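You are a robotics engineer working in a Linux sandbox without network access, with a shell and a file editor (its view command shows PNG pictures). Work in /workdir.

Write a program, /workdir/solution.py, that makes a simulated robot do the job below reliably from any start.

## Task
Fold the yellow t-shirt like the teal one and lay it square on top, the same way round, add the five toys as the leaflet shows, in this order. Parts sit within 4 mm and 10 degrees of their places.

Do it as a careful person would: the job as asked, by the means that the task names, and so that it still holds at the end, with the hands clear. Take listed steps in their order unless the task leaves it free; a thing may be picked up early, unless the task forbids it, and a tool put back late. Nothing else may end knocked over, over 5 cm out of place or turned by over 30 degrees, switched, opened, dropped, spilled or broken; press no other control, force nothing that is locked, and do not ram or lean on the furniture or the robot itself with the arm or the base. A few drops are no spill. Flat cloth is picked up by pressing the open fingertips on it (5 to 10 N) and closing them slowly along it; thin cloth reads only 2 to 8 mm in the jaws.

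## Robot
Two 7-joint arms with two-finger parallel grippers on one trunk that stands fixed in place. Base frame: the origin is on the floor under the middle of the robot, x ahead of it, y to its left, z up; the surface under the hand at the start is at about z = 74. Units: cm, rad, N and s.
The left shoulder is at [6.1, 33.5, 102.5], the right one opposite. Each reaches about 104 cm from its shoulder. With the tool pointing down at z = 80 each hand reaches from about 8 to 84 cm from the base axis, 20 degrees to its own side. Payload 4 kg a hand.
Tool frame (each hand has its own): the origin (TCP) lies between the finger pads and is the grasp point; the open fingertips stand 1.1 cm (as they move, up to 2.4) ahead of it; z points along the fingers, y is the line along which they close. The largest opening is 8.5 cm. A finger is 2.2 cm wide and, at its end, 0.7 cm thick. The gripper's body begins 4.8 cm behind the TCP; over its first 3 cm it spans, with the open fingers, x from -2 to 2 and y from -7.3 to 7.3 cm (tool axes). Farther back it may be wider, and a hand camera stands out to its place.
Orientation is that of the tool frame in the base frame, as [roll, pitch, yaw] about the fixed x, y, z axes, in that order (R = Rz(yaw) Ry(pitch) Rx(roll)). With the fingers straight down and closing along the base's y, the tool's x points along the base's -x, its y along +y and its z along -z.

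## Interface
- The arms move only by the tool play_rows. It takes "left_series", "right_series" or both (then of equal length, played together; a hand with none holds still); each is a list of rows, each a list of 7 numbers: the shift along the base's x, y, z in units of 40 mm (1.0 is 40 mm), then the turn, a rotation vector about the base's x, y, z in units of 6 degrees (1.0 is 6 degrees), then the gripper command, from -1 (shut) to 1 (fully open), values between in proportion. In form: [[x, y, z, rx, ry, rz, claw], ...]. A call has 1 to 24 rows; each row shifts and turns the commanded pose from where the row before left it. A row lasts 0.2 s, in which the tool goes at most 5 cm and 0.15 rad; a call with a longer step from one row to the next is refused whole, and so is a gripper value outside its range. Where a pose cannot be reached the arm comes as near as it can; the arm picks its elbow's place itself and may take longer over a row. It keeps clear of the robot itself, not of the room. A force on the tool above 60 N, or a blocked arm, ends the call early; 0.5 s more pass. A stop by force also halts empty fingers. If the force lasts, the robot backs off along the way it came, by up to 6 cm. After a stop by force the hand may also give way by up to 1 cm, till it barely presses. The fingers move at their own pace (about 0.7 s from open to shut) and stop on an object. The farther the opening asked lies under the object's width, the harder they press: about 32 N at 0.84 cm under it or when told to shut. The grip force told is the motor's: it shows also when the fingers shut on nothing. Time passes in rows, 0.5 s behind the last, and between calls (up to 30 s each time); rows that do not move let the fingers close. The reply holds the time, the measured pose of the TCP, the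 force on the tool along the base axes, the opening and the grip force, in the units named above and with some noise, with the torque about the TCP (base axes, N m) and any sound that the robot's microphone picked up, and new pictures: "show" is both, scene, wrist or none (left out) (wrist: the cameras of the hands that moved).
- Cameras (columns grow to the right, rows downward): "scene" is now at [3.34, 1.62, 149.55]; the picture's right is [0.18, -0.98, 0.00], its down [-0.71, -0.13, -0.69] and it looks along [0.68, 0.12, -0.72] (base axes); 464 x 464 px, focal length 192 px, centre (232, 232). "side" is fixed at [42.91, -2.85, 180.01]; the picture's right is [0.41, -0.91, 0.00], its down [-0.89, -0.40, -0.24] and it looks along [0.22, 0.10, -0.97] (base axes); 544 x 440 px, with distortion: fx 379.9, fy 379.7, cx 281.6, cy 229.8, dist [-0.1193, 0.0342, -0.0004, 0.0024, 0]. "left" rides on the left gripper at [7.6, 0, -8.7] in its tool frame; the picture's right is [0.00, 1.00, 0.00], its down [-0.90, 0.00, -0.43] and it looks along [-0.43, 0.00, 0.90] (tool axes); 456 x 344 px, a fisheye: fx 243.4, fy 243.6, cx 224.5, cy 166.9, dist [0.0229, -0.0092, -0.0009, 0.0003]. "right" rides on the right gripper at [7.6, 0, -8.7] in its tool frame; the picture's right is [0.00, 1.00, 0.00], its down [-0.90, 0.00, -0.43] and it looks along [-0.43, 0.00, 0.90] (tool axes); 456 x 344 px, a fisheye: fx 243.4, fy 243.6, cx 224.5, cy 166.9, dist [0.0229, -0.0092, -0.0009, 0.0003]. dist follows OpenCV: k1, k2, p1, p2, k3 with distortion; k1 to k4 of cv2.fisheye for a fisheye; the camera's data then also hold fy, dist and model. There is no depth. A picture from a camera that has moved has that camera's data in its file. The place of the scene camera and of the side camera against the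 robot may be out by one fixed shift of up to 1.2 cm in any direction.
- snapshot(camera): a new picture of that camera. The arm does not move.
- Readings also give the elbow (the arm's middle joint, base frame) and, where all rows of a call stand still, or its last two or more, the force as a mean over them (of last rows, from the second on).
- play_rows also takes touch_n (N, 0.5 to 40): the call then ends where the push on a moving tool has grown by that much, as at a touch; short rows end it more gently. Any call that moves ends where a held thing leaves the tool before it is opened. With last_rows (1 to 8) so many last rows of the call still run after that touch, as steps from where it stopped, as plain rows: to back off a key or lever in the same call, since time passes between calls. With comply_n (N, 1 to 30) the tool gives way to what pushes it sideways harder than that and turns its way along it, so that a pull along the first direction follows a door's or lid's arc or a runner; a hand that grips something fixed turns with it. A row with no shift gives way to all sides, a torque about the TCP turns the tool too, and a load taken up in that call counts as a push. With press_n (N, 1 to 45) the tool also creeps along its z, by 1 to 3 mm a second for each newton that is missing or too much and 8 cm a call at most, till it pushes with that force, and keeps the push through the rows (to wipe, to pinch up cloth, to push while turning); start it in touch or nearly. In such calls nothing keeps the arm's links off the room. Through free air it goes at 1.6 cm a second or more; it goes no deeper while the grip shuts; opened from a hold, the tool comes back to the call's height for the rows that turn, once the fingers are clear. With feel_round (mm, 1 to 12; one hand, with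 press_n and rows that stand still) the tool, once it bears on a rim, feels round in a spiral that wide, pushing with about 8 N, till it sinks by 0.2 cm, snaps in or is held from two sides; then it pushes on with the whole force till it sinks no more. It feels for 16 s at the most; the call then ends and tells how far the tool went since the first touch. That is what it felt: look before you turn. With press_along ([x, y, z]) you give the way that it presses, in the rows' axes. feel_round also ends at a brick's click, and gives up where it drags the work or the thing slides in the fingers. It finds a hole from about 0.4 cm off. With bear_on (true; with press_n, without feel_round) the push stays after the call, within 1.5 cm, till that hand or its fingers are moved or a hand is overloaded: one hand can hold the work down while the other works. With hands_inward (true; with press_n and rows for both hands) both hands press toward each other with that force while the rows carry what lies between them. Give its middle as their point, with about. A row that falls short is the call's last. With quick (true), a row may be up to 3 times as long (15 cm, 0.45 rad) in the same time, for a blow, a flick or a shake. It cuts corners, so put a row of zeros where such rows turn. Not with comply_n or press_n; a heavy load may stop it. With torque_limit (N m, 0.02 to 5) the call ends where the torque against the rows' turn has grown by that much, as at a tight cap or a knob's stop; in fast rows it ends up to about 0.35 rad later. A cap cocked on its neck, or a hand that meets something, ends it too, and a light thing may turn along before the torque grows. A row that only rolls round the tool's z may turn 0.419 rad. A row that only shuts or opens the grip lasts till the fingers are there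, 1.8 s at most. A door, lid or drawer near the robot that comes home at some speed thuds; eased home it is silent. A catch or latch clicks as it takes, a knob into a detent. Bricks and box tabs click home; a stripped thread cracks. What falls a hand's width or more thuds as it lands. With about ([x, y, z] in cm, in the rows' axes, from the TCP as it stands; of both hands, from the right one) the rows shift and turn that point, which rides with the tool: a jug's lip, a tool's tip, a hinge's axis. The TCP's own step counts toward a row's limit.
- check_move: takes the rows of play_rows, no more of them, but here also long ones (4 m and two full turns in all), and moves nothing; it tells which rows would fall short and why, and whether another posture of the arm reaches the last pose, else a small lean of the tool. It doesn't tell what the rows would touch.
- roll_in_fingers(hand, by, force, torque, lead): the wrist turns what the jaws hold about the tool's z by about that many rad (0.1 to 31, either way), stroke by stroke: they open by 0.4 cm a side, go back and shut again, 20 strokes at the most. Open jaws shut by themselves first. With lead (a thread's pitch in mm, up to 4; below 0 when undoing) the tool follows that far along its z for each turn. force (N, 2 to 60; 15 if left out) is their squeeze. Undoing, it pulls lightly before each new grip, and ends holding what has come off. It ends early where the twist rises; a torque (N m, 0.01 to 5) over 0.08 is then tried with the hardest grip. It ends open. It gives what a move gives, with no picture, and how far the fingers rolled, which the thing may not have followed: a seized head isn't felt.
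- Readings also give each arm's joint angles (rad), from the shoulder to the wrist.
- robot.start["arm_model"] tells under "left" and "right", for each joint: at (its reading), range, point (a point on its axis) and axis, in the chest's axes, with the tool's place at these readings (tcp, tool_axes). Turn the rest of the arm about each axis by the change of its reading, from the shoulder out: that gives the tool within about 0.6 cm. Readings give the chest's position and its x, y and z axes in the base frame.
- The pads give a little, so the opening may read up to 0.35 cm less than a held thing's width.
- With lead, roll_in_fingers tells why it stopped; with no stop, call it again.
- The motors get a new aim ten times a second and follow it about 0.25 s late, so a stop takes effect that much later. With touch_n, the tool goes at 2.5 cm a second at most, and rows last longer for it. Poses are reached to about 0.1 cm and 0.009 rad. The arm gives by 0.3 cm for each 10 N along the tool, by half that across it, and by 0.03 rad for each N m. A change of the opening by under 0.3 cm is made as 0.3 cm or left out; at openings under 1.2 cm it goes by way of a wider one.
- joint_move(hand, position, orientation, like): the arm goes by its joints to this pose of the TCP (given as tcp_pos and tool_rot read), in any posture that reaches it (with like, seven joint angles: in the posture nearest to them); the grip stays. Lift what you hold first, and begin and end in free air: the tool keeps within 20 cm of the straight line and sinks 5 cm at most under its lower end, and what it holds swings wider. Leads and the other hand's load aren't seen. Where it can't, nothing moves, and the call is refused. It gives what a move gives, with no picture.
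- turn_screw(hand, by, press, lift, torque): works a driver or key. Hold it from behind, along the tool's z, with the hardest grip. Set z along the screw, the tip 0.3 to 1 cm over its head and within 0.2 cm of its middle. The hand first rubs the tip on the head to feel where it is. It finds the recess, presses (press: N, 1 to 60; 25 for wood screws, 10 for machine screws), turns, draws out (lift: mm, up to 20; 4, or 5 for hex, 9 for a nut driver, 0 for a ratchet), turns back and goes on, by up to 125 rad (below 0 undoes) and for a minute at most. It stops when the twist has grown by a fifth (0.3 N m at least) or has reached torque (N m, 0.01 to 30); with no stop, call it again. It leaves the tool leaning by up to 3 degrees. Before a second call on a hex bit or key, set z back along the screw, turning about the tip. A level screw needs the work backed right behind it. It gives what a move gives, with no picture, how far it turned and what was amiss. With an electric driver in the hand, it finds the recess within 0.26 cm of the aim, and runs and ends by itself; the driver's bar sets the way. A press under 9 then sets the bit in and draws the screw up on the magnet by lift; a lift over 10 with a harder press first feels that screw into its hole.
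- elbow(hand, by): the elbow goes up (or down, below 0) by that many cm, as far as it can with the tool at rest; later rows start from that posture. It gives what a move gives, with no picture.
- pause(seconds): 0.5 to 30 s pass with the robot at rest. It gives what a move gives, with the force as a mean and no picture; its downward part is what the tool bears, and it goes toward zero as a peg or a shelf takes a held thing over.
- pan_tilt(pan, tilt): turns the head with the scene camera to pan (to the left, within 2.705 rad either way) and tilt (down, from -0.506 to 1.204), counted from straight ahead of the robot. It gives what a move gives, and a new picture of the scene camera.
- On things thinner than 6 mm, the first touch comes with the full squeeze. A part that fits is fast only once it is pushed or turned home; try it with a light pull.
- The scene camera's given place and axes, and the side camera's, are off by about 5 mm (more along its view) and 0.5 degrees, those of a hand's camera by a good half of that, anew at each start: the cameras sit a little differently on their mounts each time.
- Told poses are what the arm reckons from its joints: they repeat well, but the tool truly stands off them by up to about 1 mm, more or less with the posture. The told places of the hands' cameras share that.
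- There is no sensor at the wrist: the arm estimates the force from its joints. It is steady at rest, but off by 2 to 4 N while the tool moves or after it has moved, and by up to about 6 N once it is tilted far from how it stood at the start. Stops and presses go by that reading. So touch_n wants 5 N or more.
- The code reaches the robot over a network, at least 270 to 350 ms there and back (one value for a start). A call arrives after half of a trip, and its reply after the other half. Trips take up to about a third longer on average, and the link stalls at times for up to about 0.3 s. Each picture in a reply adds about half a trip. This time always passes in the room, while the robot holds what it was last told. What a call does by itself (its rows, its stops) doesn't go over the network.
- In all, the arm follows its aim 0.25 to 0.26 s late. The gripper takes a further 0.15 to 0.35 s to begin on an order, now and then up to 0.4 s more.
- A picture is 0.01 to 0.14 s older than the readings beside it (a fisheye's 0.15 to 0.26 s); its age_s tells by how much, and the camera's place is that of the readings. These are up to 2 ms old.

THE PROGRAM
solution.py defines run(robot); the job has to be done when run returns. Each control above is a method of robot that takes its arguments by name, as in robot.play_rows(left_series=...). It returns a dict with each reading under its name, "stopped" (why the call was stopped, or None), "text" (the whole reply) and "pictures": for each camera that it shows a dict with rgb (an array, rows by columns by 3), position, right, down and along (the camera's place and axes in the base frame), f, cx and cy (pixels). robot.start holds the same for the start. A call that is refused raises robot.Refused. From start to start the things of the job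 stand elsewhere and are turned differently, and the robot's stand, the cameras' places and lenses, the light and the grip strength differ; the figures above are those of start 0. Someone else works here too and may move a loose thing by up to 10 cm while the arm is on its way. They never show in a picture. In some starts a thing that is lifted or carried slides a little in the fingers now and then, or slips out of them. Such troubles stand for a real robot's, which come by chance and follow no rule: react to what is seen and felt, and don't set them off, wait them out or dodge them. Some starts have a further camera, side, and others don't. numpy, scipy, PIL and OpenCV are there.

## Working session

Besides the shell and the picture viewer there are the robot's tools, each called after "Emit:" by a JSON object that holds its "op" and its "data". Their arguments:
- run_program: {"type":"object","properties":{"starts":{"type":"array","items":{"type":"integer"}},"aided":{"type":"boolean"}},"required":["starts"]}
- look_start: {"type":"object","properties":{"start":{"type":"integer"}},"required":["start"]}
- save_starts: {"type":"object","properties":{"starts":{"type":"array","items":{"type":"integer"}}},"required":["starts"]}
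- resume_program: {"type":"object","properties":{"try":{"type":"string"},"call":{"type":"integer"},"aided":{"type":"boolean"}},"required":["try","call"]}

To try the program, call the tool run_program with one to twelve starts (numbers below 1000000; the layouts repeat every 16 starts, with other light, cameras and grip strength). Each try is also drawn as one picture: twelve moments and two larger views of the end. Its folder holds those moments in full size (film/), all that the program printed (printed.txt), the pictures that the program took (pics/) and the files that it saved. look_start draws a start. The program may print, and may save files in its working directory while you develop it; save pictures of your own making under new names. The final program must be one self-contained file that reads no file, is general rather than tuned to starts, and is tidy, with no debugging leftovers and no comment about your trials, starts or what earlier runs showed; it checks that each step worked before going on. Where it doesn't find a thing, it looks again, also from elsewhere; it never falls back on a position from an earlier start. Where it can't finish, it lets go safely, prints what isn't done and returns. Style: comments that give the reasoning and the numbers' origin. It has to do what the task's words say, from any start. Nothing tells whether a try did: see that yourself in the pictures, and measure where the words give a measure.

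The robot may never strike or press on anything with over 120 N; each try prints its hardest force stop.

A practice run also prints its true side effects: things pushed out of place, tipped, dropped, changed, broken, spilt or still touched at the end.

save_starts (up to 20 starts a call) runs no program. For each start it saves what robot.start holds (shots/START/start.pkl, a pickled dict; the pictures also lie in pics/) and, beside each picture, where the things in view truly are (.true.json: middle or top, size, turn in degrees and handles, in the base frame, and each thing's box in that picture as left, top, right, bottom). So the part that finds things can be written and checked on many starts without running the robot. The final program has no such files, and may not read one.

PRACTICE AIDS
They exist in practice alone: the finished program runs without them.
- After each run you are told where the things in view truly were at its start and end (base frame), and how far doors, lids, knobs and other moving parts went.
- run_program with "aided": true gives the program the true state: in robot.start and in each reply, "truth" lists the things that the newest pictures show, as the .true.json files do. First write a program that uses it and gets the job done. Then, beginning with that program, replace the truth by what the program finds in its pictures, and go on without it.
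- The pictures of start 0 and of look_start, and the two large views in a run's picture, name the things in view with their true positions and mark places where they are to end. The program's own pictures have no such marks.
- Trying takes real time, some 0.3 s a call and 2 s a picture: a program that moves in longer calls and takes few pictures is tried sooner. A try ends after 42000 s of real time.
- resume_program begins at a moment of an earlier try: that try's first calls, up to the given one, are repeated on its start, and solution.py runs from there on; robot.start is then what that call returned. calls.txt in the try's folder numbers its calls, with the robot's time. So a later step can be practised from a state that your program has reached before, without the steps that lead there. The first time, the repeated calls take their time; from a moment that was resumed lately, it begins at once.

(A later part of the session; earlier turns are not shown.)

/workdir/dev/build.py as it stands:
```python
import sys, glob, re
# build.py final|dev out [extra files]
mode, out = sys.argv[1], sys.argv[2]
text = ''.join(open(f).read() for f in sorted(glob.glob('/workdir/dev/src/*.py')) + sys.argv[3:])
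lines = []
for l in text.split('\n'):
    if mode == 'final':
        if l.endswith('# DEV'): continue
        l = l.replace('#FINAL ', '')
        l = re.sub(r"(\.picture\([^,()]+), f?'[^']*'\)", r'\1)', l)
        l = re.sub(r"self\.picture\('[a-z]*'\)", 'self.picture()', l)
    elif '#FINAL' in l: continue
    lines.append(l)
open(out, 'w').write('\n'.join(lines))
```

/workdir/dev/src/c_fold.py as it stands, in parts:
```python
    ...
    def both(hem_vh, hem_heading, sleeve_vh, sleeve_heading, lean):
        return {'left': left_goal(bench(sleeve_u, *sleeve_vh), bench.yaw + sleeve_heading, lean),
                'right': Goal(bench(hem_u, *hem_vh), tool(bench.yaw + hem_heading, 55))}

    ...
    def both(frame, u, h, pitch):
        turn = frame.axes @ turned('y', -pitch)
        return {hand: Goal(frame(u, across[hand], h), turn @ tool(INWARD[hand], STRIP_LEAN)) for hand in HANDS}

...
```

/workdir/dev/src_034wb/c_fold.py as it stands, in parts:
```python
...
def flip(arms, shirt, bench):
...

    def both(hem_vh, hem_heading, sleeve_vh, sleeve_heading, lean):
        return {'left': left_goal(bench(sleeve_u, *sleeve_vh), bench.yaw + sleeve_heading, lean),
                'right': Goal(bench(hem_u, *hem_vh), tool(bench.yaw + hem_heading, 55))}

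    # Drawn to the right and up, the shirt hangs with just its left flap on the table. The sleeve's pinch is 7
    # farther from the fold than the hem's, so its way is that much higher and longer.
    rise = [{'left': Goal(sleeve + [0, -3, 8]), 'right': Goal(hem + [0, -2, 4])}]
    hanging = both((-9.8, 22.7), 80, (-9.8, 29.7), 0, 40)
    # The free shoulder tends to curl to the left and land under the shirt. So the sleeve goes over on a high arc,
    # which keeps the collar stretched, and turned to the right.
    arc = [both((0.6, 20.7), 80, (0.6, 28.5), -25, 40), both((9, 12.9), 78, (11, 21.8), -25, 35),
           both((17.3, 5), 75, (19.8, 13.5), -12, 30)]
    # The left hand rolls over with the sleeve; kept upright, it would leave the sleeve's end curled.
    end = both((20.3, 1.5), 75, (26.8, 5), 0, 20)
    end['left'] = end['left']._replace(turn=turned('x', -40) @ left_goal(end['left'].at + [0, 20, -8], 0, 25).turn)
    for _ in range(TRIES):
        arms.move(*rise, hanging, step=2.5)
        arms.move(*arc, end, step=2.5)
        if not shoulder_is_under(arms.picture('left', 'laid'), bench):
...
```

View /workdir/view/r1.png

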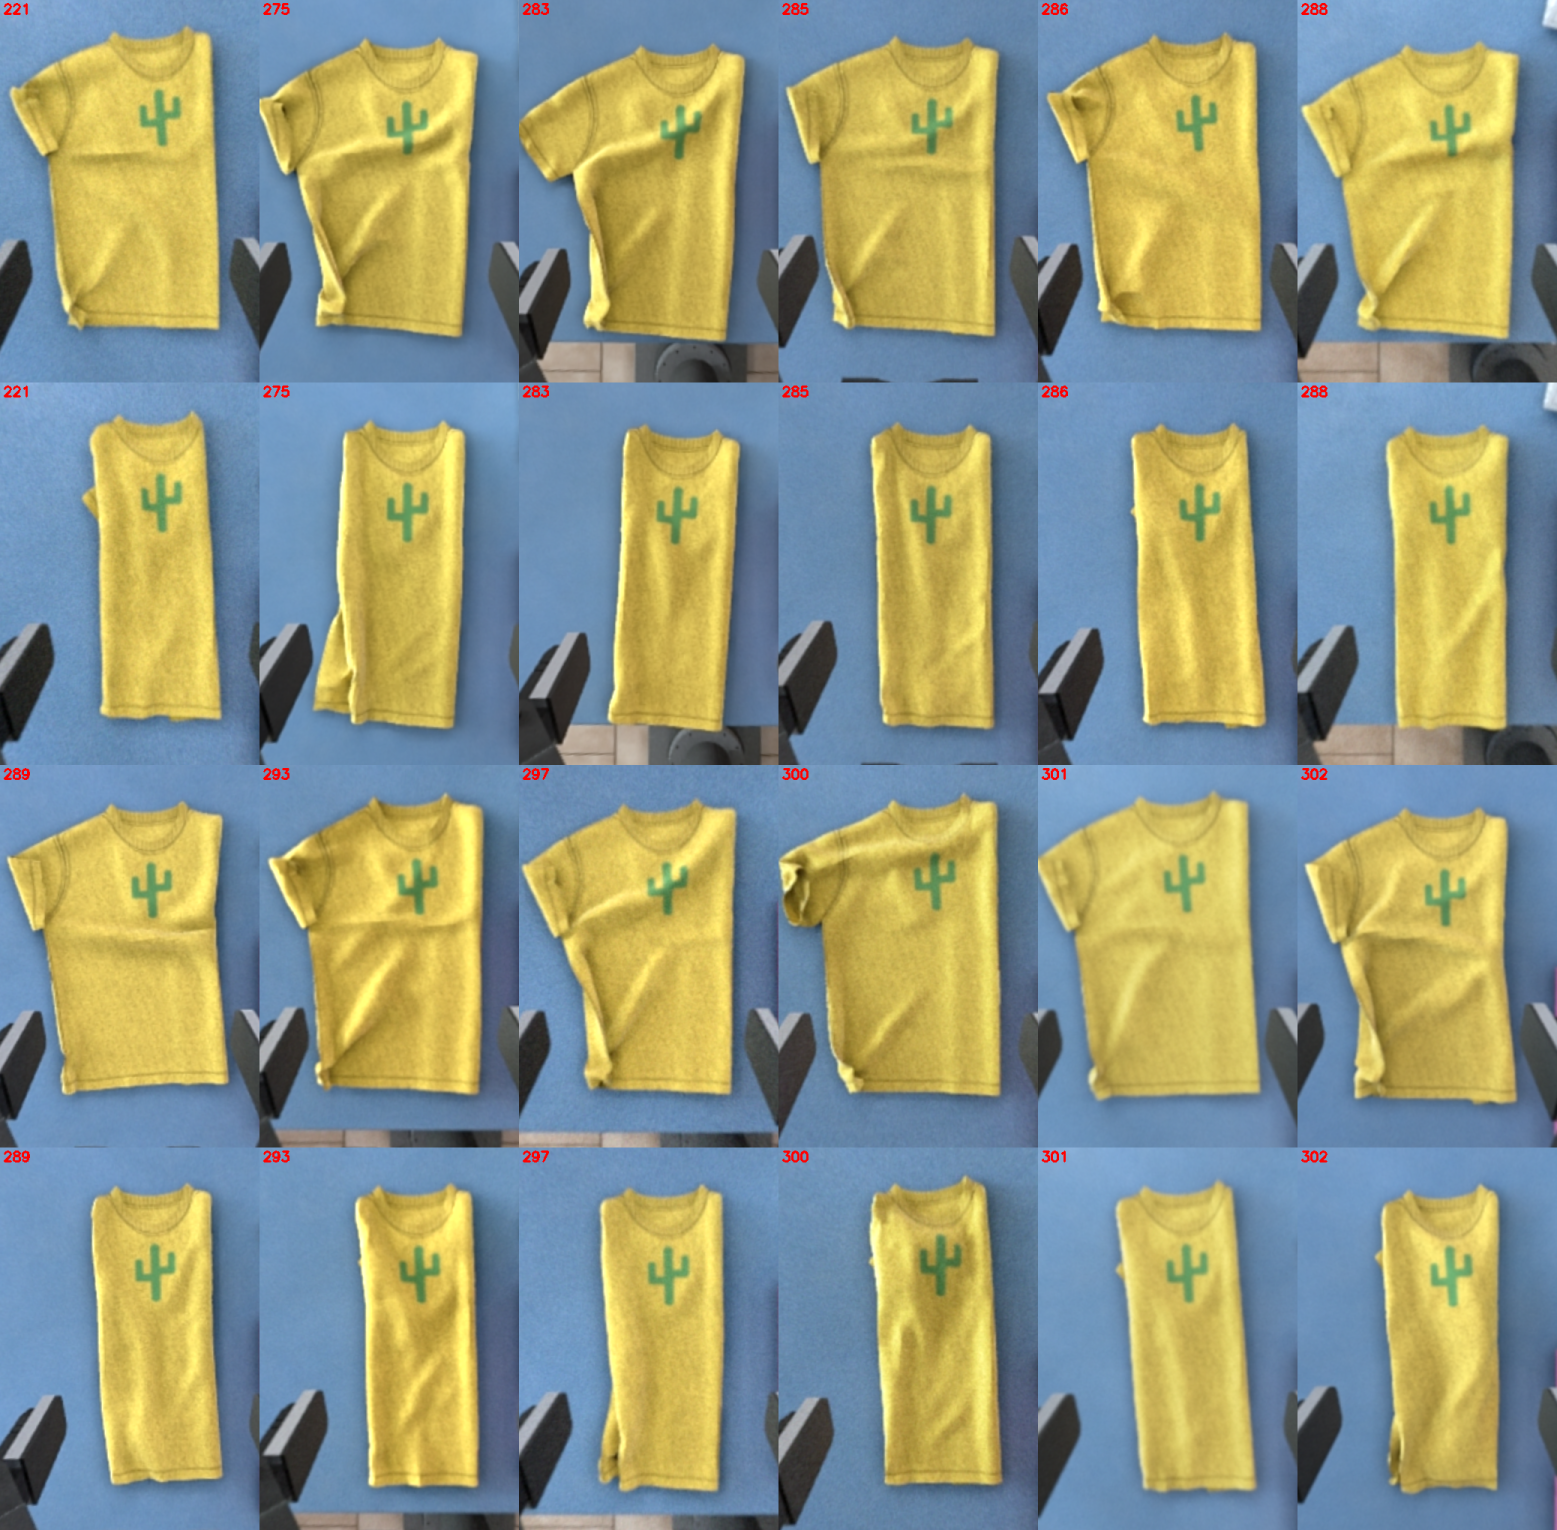

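View /workdir/view/end.png

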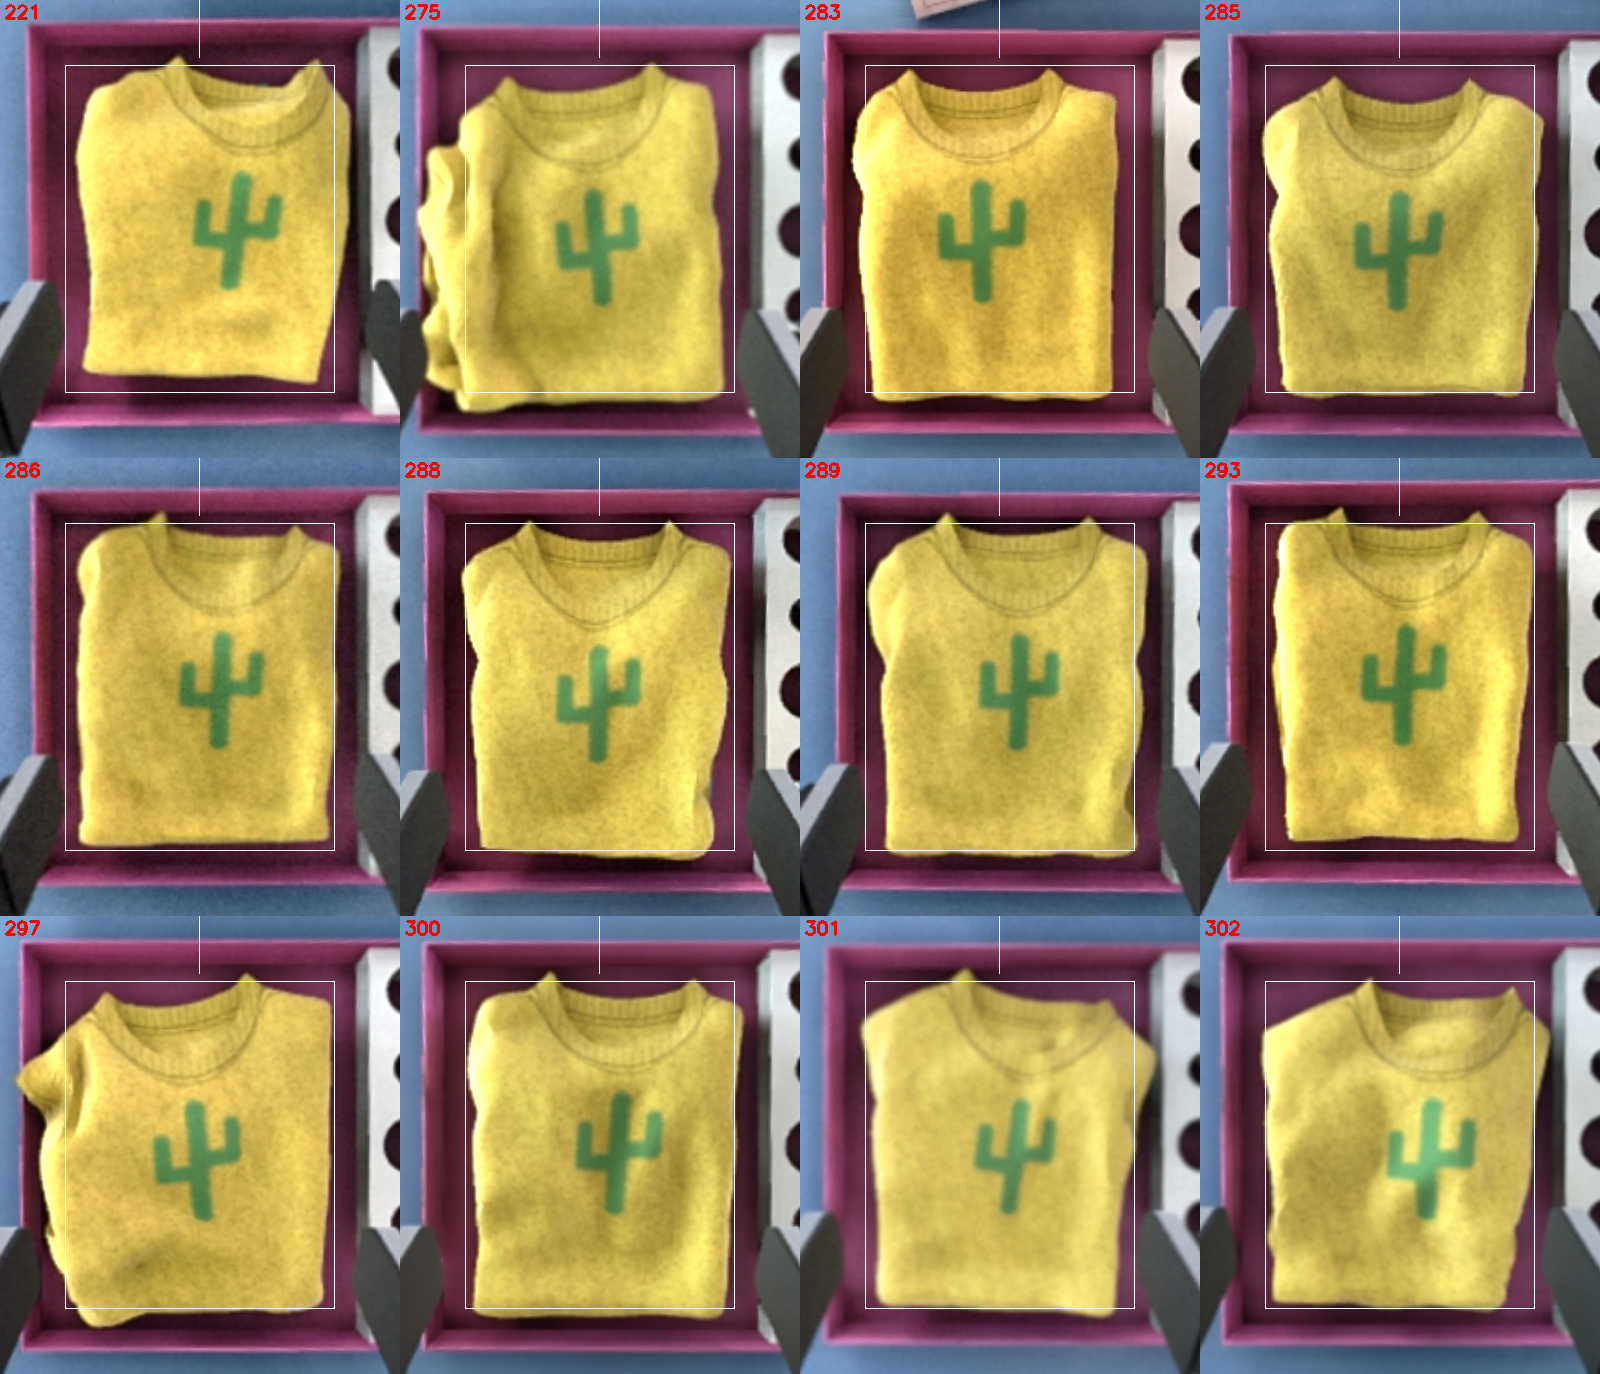

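```bash
cd /workdir && ls dev dev/src && wc -l solution.py && cmp solution.py dev/sol_035.py && echo same && ls -d runs/* 2>/dev/null | tail -5; ls
```

```text
dev:
base.py
base2.py
build.py
cam.py
colstat.py
corners.py
e1.py
e2.py
e3.py
e4.py
e5.py
ends.py
eq.py
frep.sh
jr.py
laym.py
lib.py
lib2.py
lint.py
mk20.py
mk21.py
mock.py
mock2.py
mont.py
old_c_fold_013.py
old_c_fold_018.py
old_e_toys_015.py
old_e_toys_019.py
pin.sh
pk.py
rep.py
shear.py
sol.py
sol_019.py
sol_030.py
sol_034.py
sol_035.py
sol_after020.py
src
src_030
src_034wb
src_before029
stage.py
stage2.py
t_cal.py
t_cloth.py
t_col.py
t_find.py
t_hand.py
t_holes.py
t_neck.py
tl.sh
tmp
toyrep.sh
tuckdiff.py
x_20.py
x_21.py
x_29.py
x_32.py
x_33.py
x_37.py
x_dry.py
x_fold.py
x_ids.py
x_r1.py
x_r2.py
x_toys.py
x_var.py

dev/src:
a_base.py
b_seecloth.py
c_fold.py
d_seetoys.py
e_toys.py
f_run.py
z_dev.py
1294 solution.py
same
runs/038_start293
runs/038_start297
runs/038_start300
runs/038_start301
runs/038_start302
__pycache__
dev
pics
runs
shots
solution.py
start0
view
```

```bash
cd /workdir && cat dev/src/c_fold.py
```

```text
# ---------------------------------------------------------------- folding

# The shirt lies on its front but must end front up. Three lifts with both hands do that:
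#   flip:  take it by its right side and lay it over to the left; it comes to lie front up on its own left flap;
#   tuck:  take it on the other fold line, let that flap hang and lay the shirt down on it;
#   drape: take the strip by its middle, so that it hangs folded, and lay it on the pile.
# The first two are done on the "bench": a frame on the table left of the tray, with the hem near u = 0.

STRIP = 16.4            # its width; narrower than the pile, as it spreads by up to 3 when doubled
FOLD_LINE = 8.9         # from the neck's middle; the fold comes out 0.7 inside the pinch
TAUT = 42.5             # from hem to neck when the shirt is pulled just straight
ONE_SHEET, TWO_SHEETS, FOUR_SHEETS = 0.12, 0.26, 0.55      # least readings of the jaws; one sheet reads 0.19
TRIES = 4
Grip = namedtuple('Grip', 'goal gap least aside')       # aside: the shift to fresh cloth if it reads under least


def pinch(arms, grips, seen):
    """Pinches the cloth with a Grip per hand. False, with open hands above it, if it had moved or was not caught."""
    def above(h):
        return {hand: Goal(grip.goal.at + h * UP, grip.goal.turn, grip.gap) for hand, grip in grips.items()}

    def pressed(gaps, rows):
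        # Rows that only change the grip wait for the fingers; a trace of a shift keeps them to their 0.2 s.
        # The full 10 N that cloth allows are needed to gather the lower sheets too.
        arms.attempt({**{hand: Goal(arms.at(hand) - 0.06 * UP, None, gap) for hand, gap in gaps.items()}, 'rows': rows},
                     {**{hand: Goal(arms.at(hand) - 0.04 * UP) for hand in gaps}, 'rows': 2},
                     press_n=10, press_along=[0, 0, -1])

    def gather(gaps):
        pressed(gaps, 1)
        pressed(dict.fromkeys(gaps, 0), 8)
        if arms.now['stopped']:     # cloth that gives way between the closing fingers ends the call like a dropped thing
            pressed(dict.fromkeys(gaps, 0), 3)
        info(arms, 'shut')  # DEV

    def lift(hands):
        # The press has left the commanded pose under the true one, so this comes out short.
        arms.attempt({hand: Goal(arms.at(hand) + 2.5 * UP) for hand in hands}, step=0.7)

    # One hand after the other: where the right arm has to pass under the left one, the left must be there first.
    for hand in HANDS:
        arms.move({hand: above(10)[hand]})
    arms.move(above(4))
    if has_moved(seen, [arms.picture(hand, 'hover') for hand in HANDS]):
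        arms.move(above(10))
        return False
    arms.move(above(0.5), step=2)
    wide = {hand: grip.gap for hand, grip in grips.items()}
    gather(wide)
    # A pinch that missed a sheet would pull the sheets apart. Opening on the table spreads its ridge again.
    thin = {hand: grip.gap for hand, grip in grips.items() if arms.opening(hand) < grip.least}
    if thin:
        pressed(thin, 5)
        lift(thin)
        arms.move(*({hand: Goal(above(h)[hand].at + grips[hand].aside, None, thin[hand] + 0.5) for hand in thin}
                    for h in (2.5, 0.5)), step=2)
        gather(dict.fromkeys(thin))
    caught = min(map(arms.opening, HANDS)) >= ONE_SHEET
    if not caught:
        pressed(wide, 5)
    lift(HANDS)
    if not caught:
        arms.move(above(10), step=2)
    return caught


def let_go(arms, way, gap=3.0):
    """Opens a little and draws the fingers off along the cloth, which spreads the pinched ridge again."""
    ends = {hand: arms.at(hand) for hand in HANDS}
    info(arms, 'laid')  # DEV
    arms.move({**{hand: Goal(gap=gap) for hand in HANDS}, 'rows': 2},
              {**{hand: Goal(ends[hand] + way) for hand in HANDS}, 'rows': 3},
              {hand: Goal(ends[hand] + way + 7 * UP) for hand in HANDS})


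def look_at_bench(arms, bench, middle):
    """A picture from the left hand, 42 cm over a point of the bench, with the right hand out of its view."""
    arms.move({'right': Goal(bench(2, -16, 20), tool(70, 50))})
    arms.move({'left': arms.viewpoint('left', bench(*middle), 42)})
    return arms.picture('left', 'bench')


def left_goal(at, heading, lean=20):
    """The left hand works at the far end of the shirt, where it may have to lean more to reach."""
    return Goal(at, tool(heading, least_lean('left', at, heading, lean)))


def flip(arms, shirt, bench):
    """Lays the flat shirt front up on the bench, with the first flap folded under it."""
    for _ in range(TRIES):
        picture = look_at_bench(arms, bench, bench.local(shirt(21, 0))[:2])
        shirt, fit = find_flat_shirt([picture], shirt)
        log('flat', shirt.origin, shirt.yaw, fit)  # DEV
        if fit < 0.6:
            continue
        # Sleeve and hem corner, each far enough inside for both open fingertips to land on cloth. So near
        # to a seam, the upper sheet brings the lower one along.
        grips = {'left': Grip(left_goal(shirt(33, -22.3), shirt.yaw), 4.0, ONE_SHEET, shirt.axes @ [-1.5, 0.5, 0]),
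                 'right': Grip(Goal(shirt(3.3, -15.3), tool(shirt.yaw + 90, 50)), 4.5, ONE_SHEET, shirt.axes @ [0.3, 0.8, 0])}
        if pinch(arms, grips, cloth_points(picture)):
            break
    else:
        raise Failed('the flat shirt could not be picked up')

    sleeve, hem = arms.at('left'), arms.at('right')
    # The hands come 0.7 nearer to each other: a taut line between them would leave a ridge across the shirt.
    sleeve_u, hem_u = shirt.local(sleeve)[0] - 0.7, shirt.local(hem)[0]

    def both(hem_vh, hem_heading, sleeve_vh, sleeve_heading, lean):
        return {'left': left_goal(bench(sleeve_u, *sleeve_vh), bench.yaw + sleeve_heading, lean),
                'right': Goal(bench(hem_u, *hem_vh), tool(bench.yaw + hem_heading, 55))}

    # Drawn to the right and up, the shirt hangs with just its left flap on the table. The sleeve's pinch is 7
    # farther from the fold than the hem's, so its way is that much higher and longer.
    rise = [{'left': Goal(sleeve + [0, -3, 8]), 'right': Goal(hem + [0, -2, 4])}]
    hanging = both((-6.5, 22), 80, (-9.8, 29.7), 0, 40)
    # The free shoulder tends to curl to the left and land under the shirt. So the sleeve goes over on a high arc,
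    # which keeps the collar stretched, and turned to the right.
    arc = [both((2.5, 20), 80, (0.6, 28.5), -25, 40), both((9.5, 12.9), 78, (11, 21.8), -25, 35),
           both((15, 5.5), 75, (19.8, 13.5), -12, 30)]
    # The left hand rolls over with the sleeve; kept upright, it would leave the sleeve's end curled.
    end = both((17.3, 1.5), 75, (26.8, 5), 0, 20)
    end['left'] = end['left']._replace(turn=turned('x', -40) @ left_goal(end['left'].at + [0, 20, -8], 0, 25).turn)
    for _ in range(TRIES):
        arms.move(*rise, hanging, step=2.5)
        arms.move(*arc, end, step=2.5)
        if not shoulder_is_under(arms.picture('left', 'laid'), bench):
            break
        rise = arc[::-1]
    let_go(arms, bench.axes @ [0, 2.5, 0.5])


# (v, h) of the collar hand and of the hem hand from where the second fold is to lie: up and over to the right,
# till the flap hangs clear but the first fold stays down, then back low, so that the flap trails under.
TUCK_WAY = [((-1.5, 9), (-2.5, 6)), ((-6, 17.3), (-9, 12.3)), ((-17.1, 18.3), (-22, 14.8)), ((-19.5, 14.3), (-21.5, 12.3)),
            ((-12, 10.5), (-12.5, 9)), ((-5, 5.5), (-6, 4.5)), ((0, 1.5), (0.85, 1.5))]
HEM_LEAN = 48       # keeps the right arm low enough to pass under the left one


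def tuck_legs(line, length, heading):
    """The way of both hands, this length apart. line: origin at the collar hand's end, u along the fold."""
    legs = []
    for collar, hem in TUCK_WAY:
        span = np.sqrt(length ** 2 - np.sum(np.subtract(collar, hem) ** 2))
        legs.append({'left': left_goal(line(0, *collar), line.yaw),
                     'right': Goal(line(-span, *hem), tool(line.yaw + heading, HEM_LEAN))})
    return legs


def tuck(arms, bench):
    """Folds the second flap under, which leaves a strip with the collar in its middle."""
    for _ in range(TRIES):
        picture = look_at_bench(arms, bench, (19, 10))
        shape = Outline(picture, bench, (-10, 52), (-10, 42), 0.7)
        neck_u, neck_v = shape.neck
        # The shirt may lie askew, so at the hem the second fold goes by the first one.
        first = shape.side(shape.right, 3, 36)
        fold_v, hem_v = neck_v + FOLD_LINE, first(2) + STRIP
        hem_u = np.interp(hem_v, shape.v, shape.near)
        log('flipped', shape.front_up, shape.neck, hem_u, hem_v - fold_v, shape.side(shape.right, 3, 36)([2, 38]))  # DEV
        if not shape.front_up or not 35 < neck_u - hem_u < 47:
            raise Failed('the shirt did not come to lie front up')
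        shoulder_u = neck_u - 2.3       # 1.8 inside the shoulder's edge on the fold line
        collar_u = min(shoulder_u, np.interp(fold_v, shape.v, shape.far) - 1.2)
        collar, hem = bench(collar_u, fold_v), bench(hem_u + 3, hem_v)
        # Pulled taut, the fold comes out straight. It is laid level with the first fold, or the strip would be skew,
        # and 2.5 short of where it was, as the fingers draw it out again when they leave.
        slack = np.clip(TAUT - (neck_u - hem_u), 0, 5)
        slope = (fold_v - hem_v) / (collar_u - hem_u - 3)
        ends = np.interp(first(2) + 2, shape.v, shape.near), np.interp(first(38) + 2, shape.v, shape.far)
        shift = np.clip(np.mean(ends) - slope * STRIP + TAUT / 2 - 1.8 - shoulder_u, -2.5, 2.5)
        line = Frame(bench(collar_u + shift, fold_v - 2.5), bench.yaw + np.degrees(slope))
        # Jaws that close across the fold line pinch a ridge along it, so the least heading in reach is best.
        for heading in range(15, 76, 10):
            places = {'left': left_goal(collar, bench.yaw), 'right': Goal(hem, tool(bench.yaw + heading, HEM_LEAN))}
            higher = {hand: goal._replace(at=goal.at + 10 * UP) for hand, goal in places.items()}
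            legs = tuck_legs(line, np.linalg.norm(collar - hem) + slack, heading)
            if arms.can(higher, places, *legs[1:4], legs[-1]):
                break
        log('heading', heading, 'slack', slack, 'shift', shift)  # DEV
        grips = {'left': Grip(places['left'], 4.0, ONE_SHEET, bench.axes @ [-1.5, 0, 0]),
                 'right': Grip(places['right'], 4.7, TWO_SHEETS, bench.axes @ [2.5, 0, 0])}
        if pinch(arms, grips, cloth_points(picture)):
            break
    else:
        raise Failed('the half-folded shirt could not be picked up')
    legs = tuck_legs(line, np.linalg.norm(arms.at('left') - arms.at('right')) + slack, heading)
    arms.move(*legs[:3], step=2.5)
    arms.move(*legs[3:], step=2)
    let_go(arms, bench.axes @ [0, 3, 0.5])


def look_at_pile(arms, pile):
    """The exact frame of the teal shirt, by the right hand's camera."""
    for shift in ((0, 0), (-4, 4), (4, -4)):
        arms.swing('right', arms.viewpoint('right', pile(*shift, PILE_TOP), 34, heading=20, lean=28))
        arms.move({'right': Goal(gap=OPEN), 'rows': 2})
        found, fit = find_pile([arms.picture('right', 'pile')], pile)
        log('pile', found.origin, found.yaw, fit); truth('folded teal t-shirt')  # DEV
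        if fit > 0.55:
            return found
    raise Failed('the teal shirt is not to be seen')


INWARD = {'left': -90, 'right': 90}     # headings with which the hands face each other across the strip
STRIP_LEAN = 42                         # keeps the two hands' bodies and cameras apart
TOP_HALF = 22.0                         # 0.75 more than half the strip, so that the collar's half covers the hem
SKEW = -1.5                             # of the last fold; pinched square, the collar's half swings to the right


def drape(arms, bench, pile):
    """Lays the strip doubled on the pile, collar on top, and returns where the pile then was."""
    for _ in range(TRIES):
        picture = look_at_bench(arms, bench, (19, 7))
        shape = Outline(picture, bench, (-10, 52), (-12, 36), 0.9)
        neck_u = shape.neck[0]
        left, right = (shape.side(edge, neck_u - 33, neck_u - 5) for edge in (shape.left, shape.right))
        middle, fold_u = (left + right) / 2, neck_u - TOP_HALF
        strip = Frame(bench(fold_u, middle(fold_u)), bench.yaw + np.degrees(np.arctan(middle[1])))
        log('strip', shape.front_up, shape.neck, 'off', shape.neck[1] - middle(neck_u), 'yaw', strip.yaw, 'width', np.interp(neck_u - np.array([39, 33, 27, 22, 16, 10, 4]), shape.u, shape.left - shape.right))  # DEV
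        pile = look_at_pile(arms, pile)
        # A good quarter of the width inside each edge the strip hangs square, and the pinch still takes the flap under it.
        half = (left - right)(fold_u) / 2
        grips = {}
        for hand, v in (('left', half - 5.3), ('right', 4.7 - half)):
            at, heading = strip(-v * np.radians(SKEW), v), strip.yaw + SKEW + INWARD[hand]
            goal = Goal(at, tool(heading, least_lean(hand, at, heading, STRIP_LEAN)))
            grips[hand] = Grip(goal, 5.5, FOUR_SHEETS, strip.axes @ [0, -np.sign(INWARD[hand]), 0])
        if pinch(arms, grips, cloth_points(picture)):
            break
    else:
        raise Failed('the folded strip could not be picked up by all its layers')
    # Drawn 1.2 apart, the cloth between the hands hangs without pleats.
    across = {hand: strip.local(arms.at(hand))[1] - 0.6 * np.sign(INWARD[hand]) for hand in HANDS}

    def both(frame, u, h, pitch):
        turn = frame.axes @ turned('y', -pitch)
        return {hand: Goal(frame(u, across[hand], h), turn @ tool(INWARD[hand], STRIP_LEAN)) for hand in HANDS}

    # At 29 the hanging ends, 24 long, pass over the tray's wall. They land on the pile's far edge, and the hands
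    # then go down on an arc round that edge to the near one.
    place = Frame(pile(0, 0.2), pile.yaw)       # the strip trails a little to the right as it comes down
    arms.move(both(strip, 0, 29, 45), step=2.5)
    arms.move(both(place, 12, 29, 45), step=2.5)
    # Pitched fingers lay the fold down level, but near the robot the elbow cannot bend enough for that.
    for pitch in range(40, -20, -5):
        if all(wrist_distance(hand, goal.at, goal.turn) > WRIST_NEAREST for hand, goal in both(place, -13, 7, pitch).items()):
            break
    arms.move(both(place, 11.2, 24.7, 45), both(place, -2.5, 9.3, pitch), both(place, -9, 4.6, pitch), step=2)
    let_go(arms, pile.axes @ [-3.5, 0, 2.4], gap=3.5)
    return pile


def square_up(arms, pile):
    """The shoulders spread as they come down. Both hands push them in, with the fingertips just over the teal shirt."""
    def both(v, h):
        goals = {}
        for hand, heading in INWARD.items():
            side = -np.sign(heading)
            lean = least_lean(hand, pile(5, side * 10, 3), pile.yaw + heading, 22)
            goals[hand] = Goal(pile(5, side * v, h), tool(pile.yaw + heading, lean), 4.0)
        return goals

    for hand in reversed(HANDS):        # the left hand reaches over to where the right one has been
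        arms.move({hand: both(13, 14)[hand]})
    # The tray's wall stands at 12.3. The fingertips' inner corners are 2 farther in than the places given.
    arms.move(both(13, 4.5), step=2)
    arms.attempt(both(11.6, 4), both(9.7, 2.8), step=0.5)
    info(arms, 'pat'); log(arms.now['left_ft_force'], arms.now['right_ft_force'])  # DEV
    arms.move(both(11.6, 4), both(13, 5), both(13, 14), step=1.5)


def check_packet(arms, pile):
    """Measures the folded shirt against the teal one and returns in what it is not neat. Leaves the left hand parked."""
    arms.move({'left': Goal(pile(-5, 36, 25), tool(-45, 30), OPEN), 'right': arms.viewpoint('right', pile(0, 0, 5), 30, lean=28)})
    shape = Outline(arms.picture('right', 'end'), pile, (-20, 20), (-18, 18), PACKET_EDGE)
    truth('yellow t-shirt', 'end')  # DEV
    sides = shape.far, shape.left, -shape.near, -shape.right
    beyond = np.array([side.max() for side in sides]) - np.tile(PILE_SIZE / 2, 2)
    measures = {'an edge is off by': (np.abs(beyond).max(), 2.5),
                'its size is off by': (np.abs(beyond[:2] + beyond[2:]).max(), 2.5),
                'its collar is off the middle by': (abs(shape.neck[1]), 2.5),
                'a part sticks out by': (max(side.max() - np.percentile(side, 70) for side in sides), 1.5)}
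    log('packet', shape.front_up, beyond, {k: round(float(v[0]), 2) for k, v in measures.items()})  # DEV
    if not shape.front_up or beyond.max() > 4:        # that far out it would lie on the block or the tray's wall
        raise Failed('it came down in disorder')
    return [f'{what} {value:.1f} cm' for what, (value, limit) in measures.items() if value > limit]


def locate(arms):
    """Where the shirt and the pile roughly are; brings both arms into the postures that they work in."""
    pictures = [Picture(arms.robot.start['pictures'][camera]) for camera in ('scene', *HANDS)]
    # Both wrists start near the end of their last joint's range, turned the other way round.
    arms.swing('left', Goal(np.array([60, 32, 103.0]), tool(0, 25)))
    arms.swing('right', Goal(np.array([48, -12, 102.0]), tool(20, 30)))
    # If the first pictures do not show both, the hands look at the table from further places.
    for left, right in (((70, 38), (58, -8)), ((55, 50), (55, -28)), ((80, 25), (62, 5)), (None, None)):
        (shirt, shirt_fit), (pile, pile_fit) = find_flat_shirt(pictures), find_pile(pictures)
        log('locate', shirt.origin, shirt.yaw, shirt_fit, pile.origin, pile.yaw, pile_fit)  # DEV
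        if shirt_fit > 0.7 and pile_fit > 0.45:
            return shirt, pile
        if left is None:
            raise Failed('the two shirts are not to be seen')
        arms.move({hand: arms.viewpoint(hand, np.array([*at, TABLE]), 45) for hand, at in zip(HANDS, (left, right))})
        pictures = [arms.picture(camera, 'search') for camera in ('scene', *HANDS)]


def fold(arms):
    """Folds the yellow shirt onto the pile and returns the pile's frame."""
    shirt, pile = locate(arms)
    pile = look_at_pile(arms, pile)
    # The bench lies 9 clear of the tray, and no nearer to the robot than the right elbow can bend for at the hem.
    bench = Frame((max(pile.origin[0] - 17, 46.5), pile.origin[1] + 21.5))
    log('bench', bench.origin)  # DEV
    flip(arms, shirt, bench)
    tuck(arms, bench)
    pile = drape(arms, bench, pile)
    square_up(arms, pile)
    return pile
```

```bash
cd /workdir && python3 - <<'E'
p='dev/src/c_fold.py'
s=open(p).read()
s=s.replace("hanging = both((-6.5, 22), 80,","hanging = both((-9.8, 22.7), 80,").replace("both((2.5, 20), 80,","both((0.6, 20.7), 80,").replace("both((9.5, 12.9), 78","both((9, 12.9), 78")
open(p,'w').write(s)
E
python3 dev/build.py final /tmp/chk.py; diff /tmp/chk.py dev/sol_035.py && echo identical; ls runs | sed 's/_start.*//' | sort | uniq -c | tail -12; ls /tmp/*.py | head -50; ls dev/tmp | head -80
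```

```text
identical
      1 026
      1 027
      1 028
     12 029
     12 030
      1 031
      8 032
     12 033
     12 034
     12 036
     10 037
     12 038
/tmp/a1.py
/tmp/ab.py
/tmp/cap.py
/tmp/chk.py
/tmp/eq.py
/tmp/final.py
/tmp/fl.py
/tmp/fl2.py
/tmp/fl3.py
/tmp/lib.py
/tmp/lint.py
/tmp/m21.py
/tmp/m29.py
/tmp/m30.py
/tmp/mv.py
/tmp/pkm.py
/tmp/sh2.py
/tmp/sh3.py
/tmp/sl.py
/tmp/sol.py
/tmp/sol_new.py
/tmp/sol_old.py
/tmp/sol_t.py
/tmp/t.py
/tmp/t1.py
/tmp/t10.py
/tmp/t11.py
/tmp/t12.py
/tmp/t2.py
/tmp/t3.py
/tmp/t4.py
/tmp/t5.py
/tmp/t6.py
/tmp/t7.py
/tmp/tips.py
/tmp/ts.py
/tmp/v30.py
/tmp/v4.py
/tmp/wb.py
/tmp/wb2.py
/tmp/wb3.py
/tmp/wb4.py
/tmp/wb5.py
/tmp/wb6.py
a1.py
ab.py
cap.py
eq.py
final.py
fl.py
fl2.py
fl3.py
lib.py
lint.py
m21.py
m29.py
m30.py
mv.py
pkm.py
sh2.py
sh3.py
sl.py
sol.py
sol_new.py
sol_old.py
sol_t.py
t.py
t1.py
t10.py
t11.py
t12.py
t2.py
t3.py
t4.py
t5.py
t6.py
t7.py
tips.py
ts.py
v30.py
v4.py
wb.py
wb2.py
wb3.py
wb4.py
wb5.py
wb6.py
```

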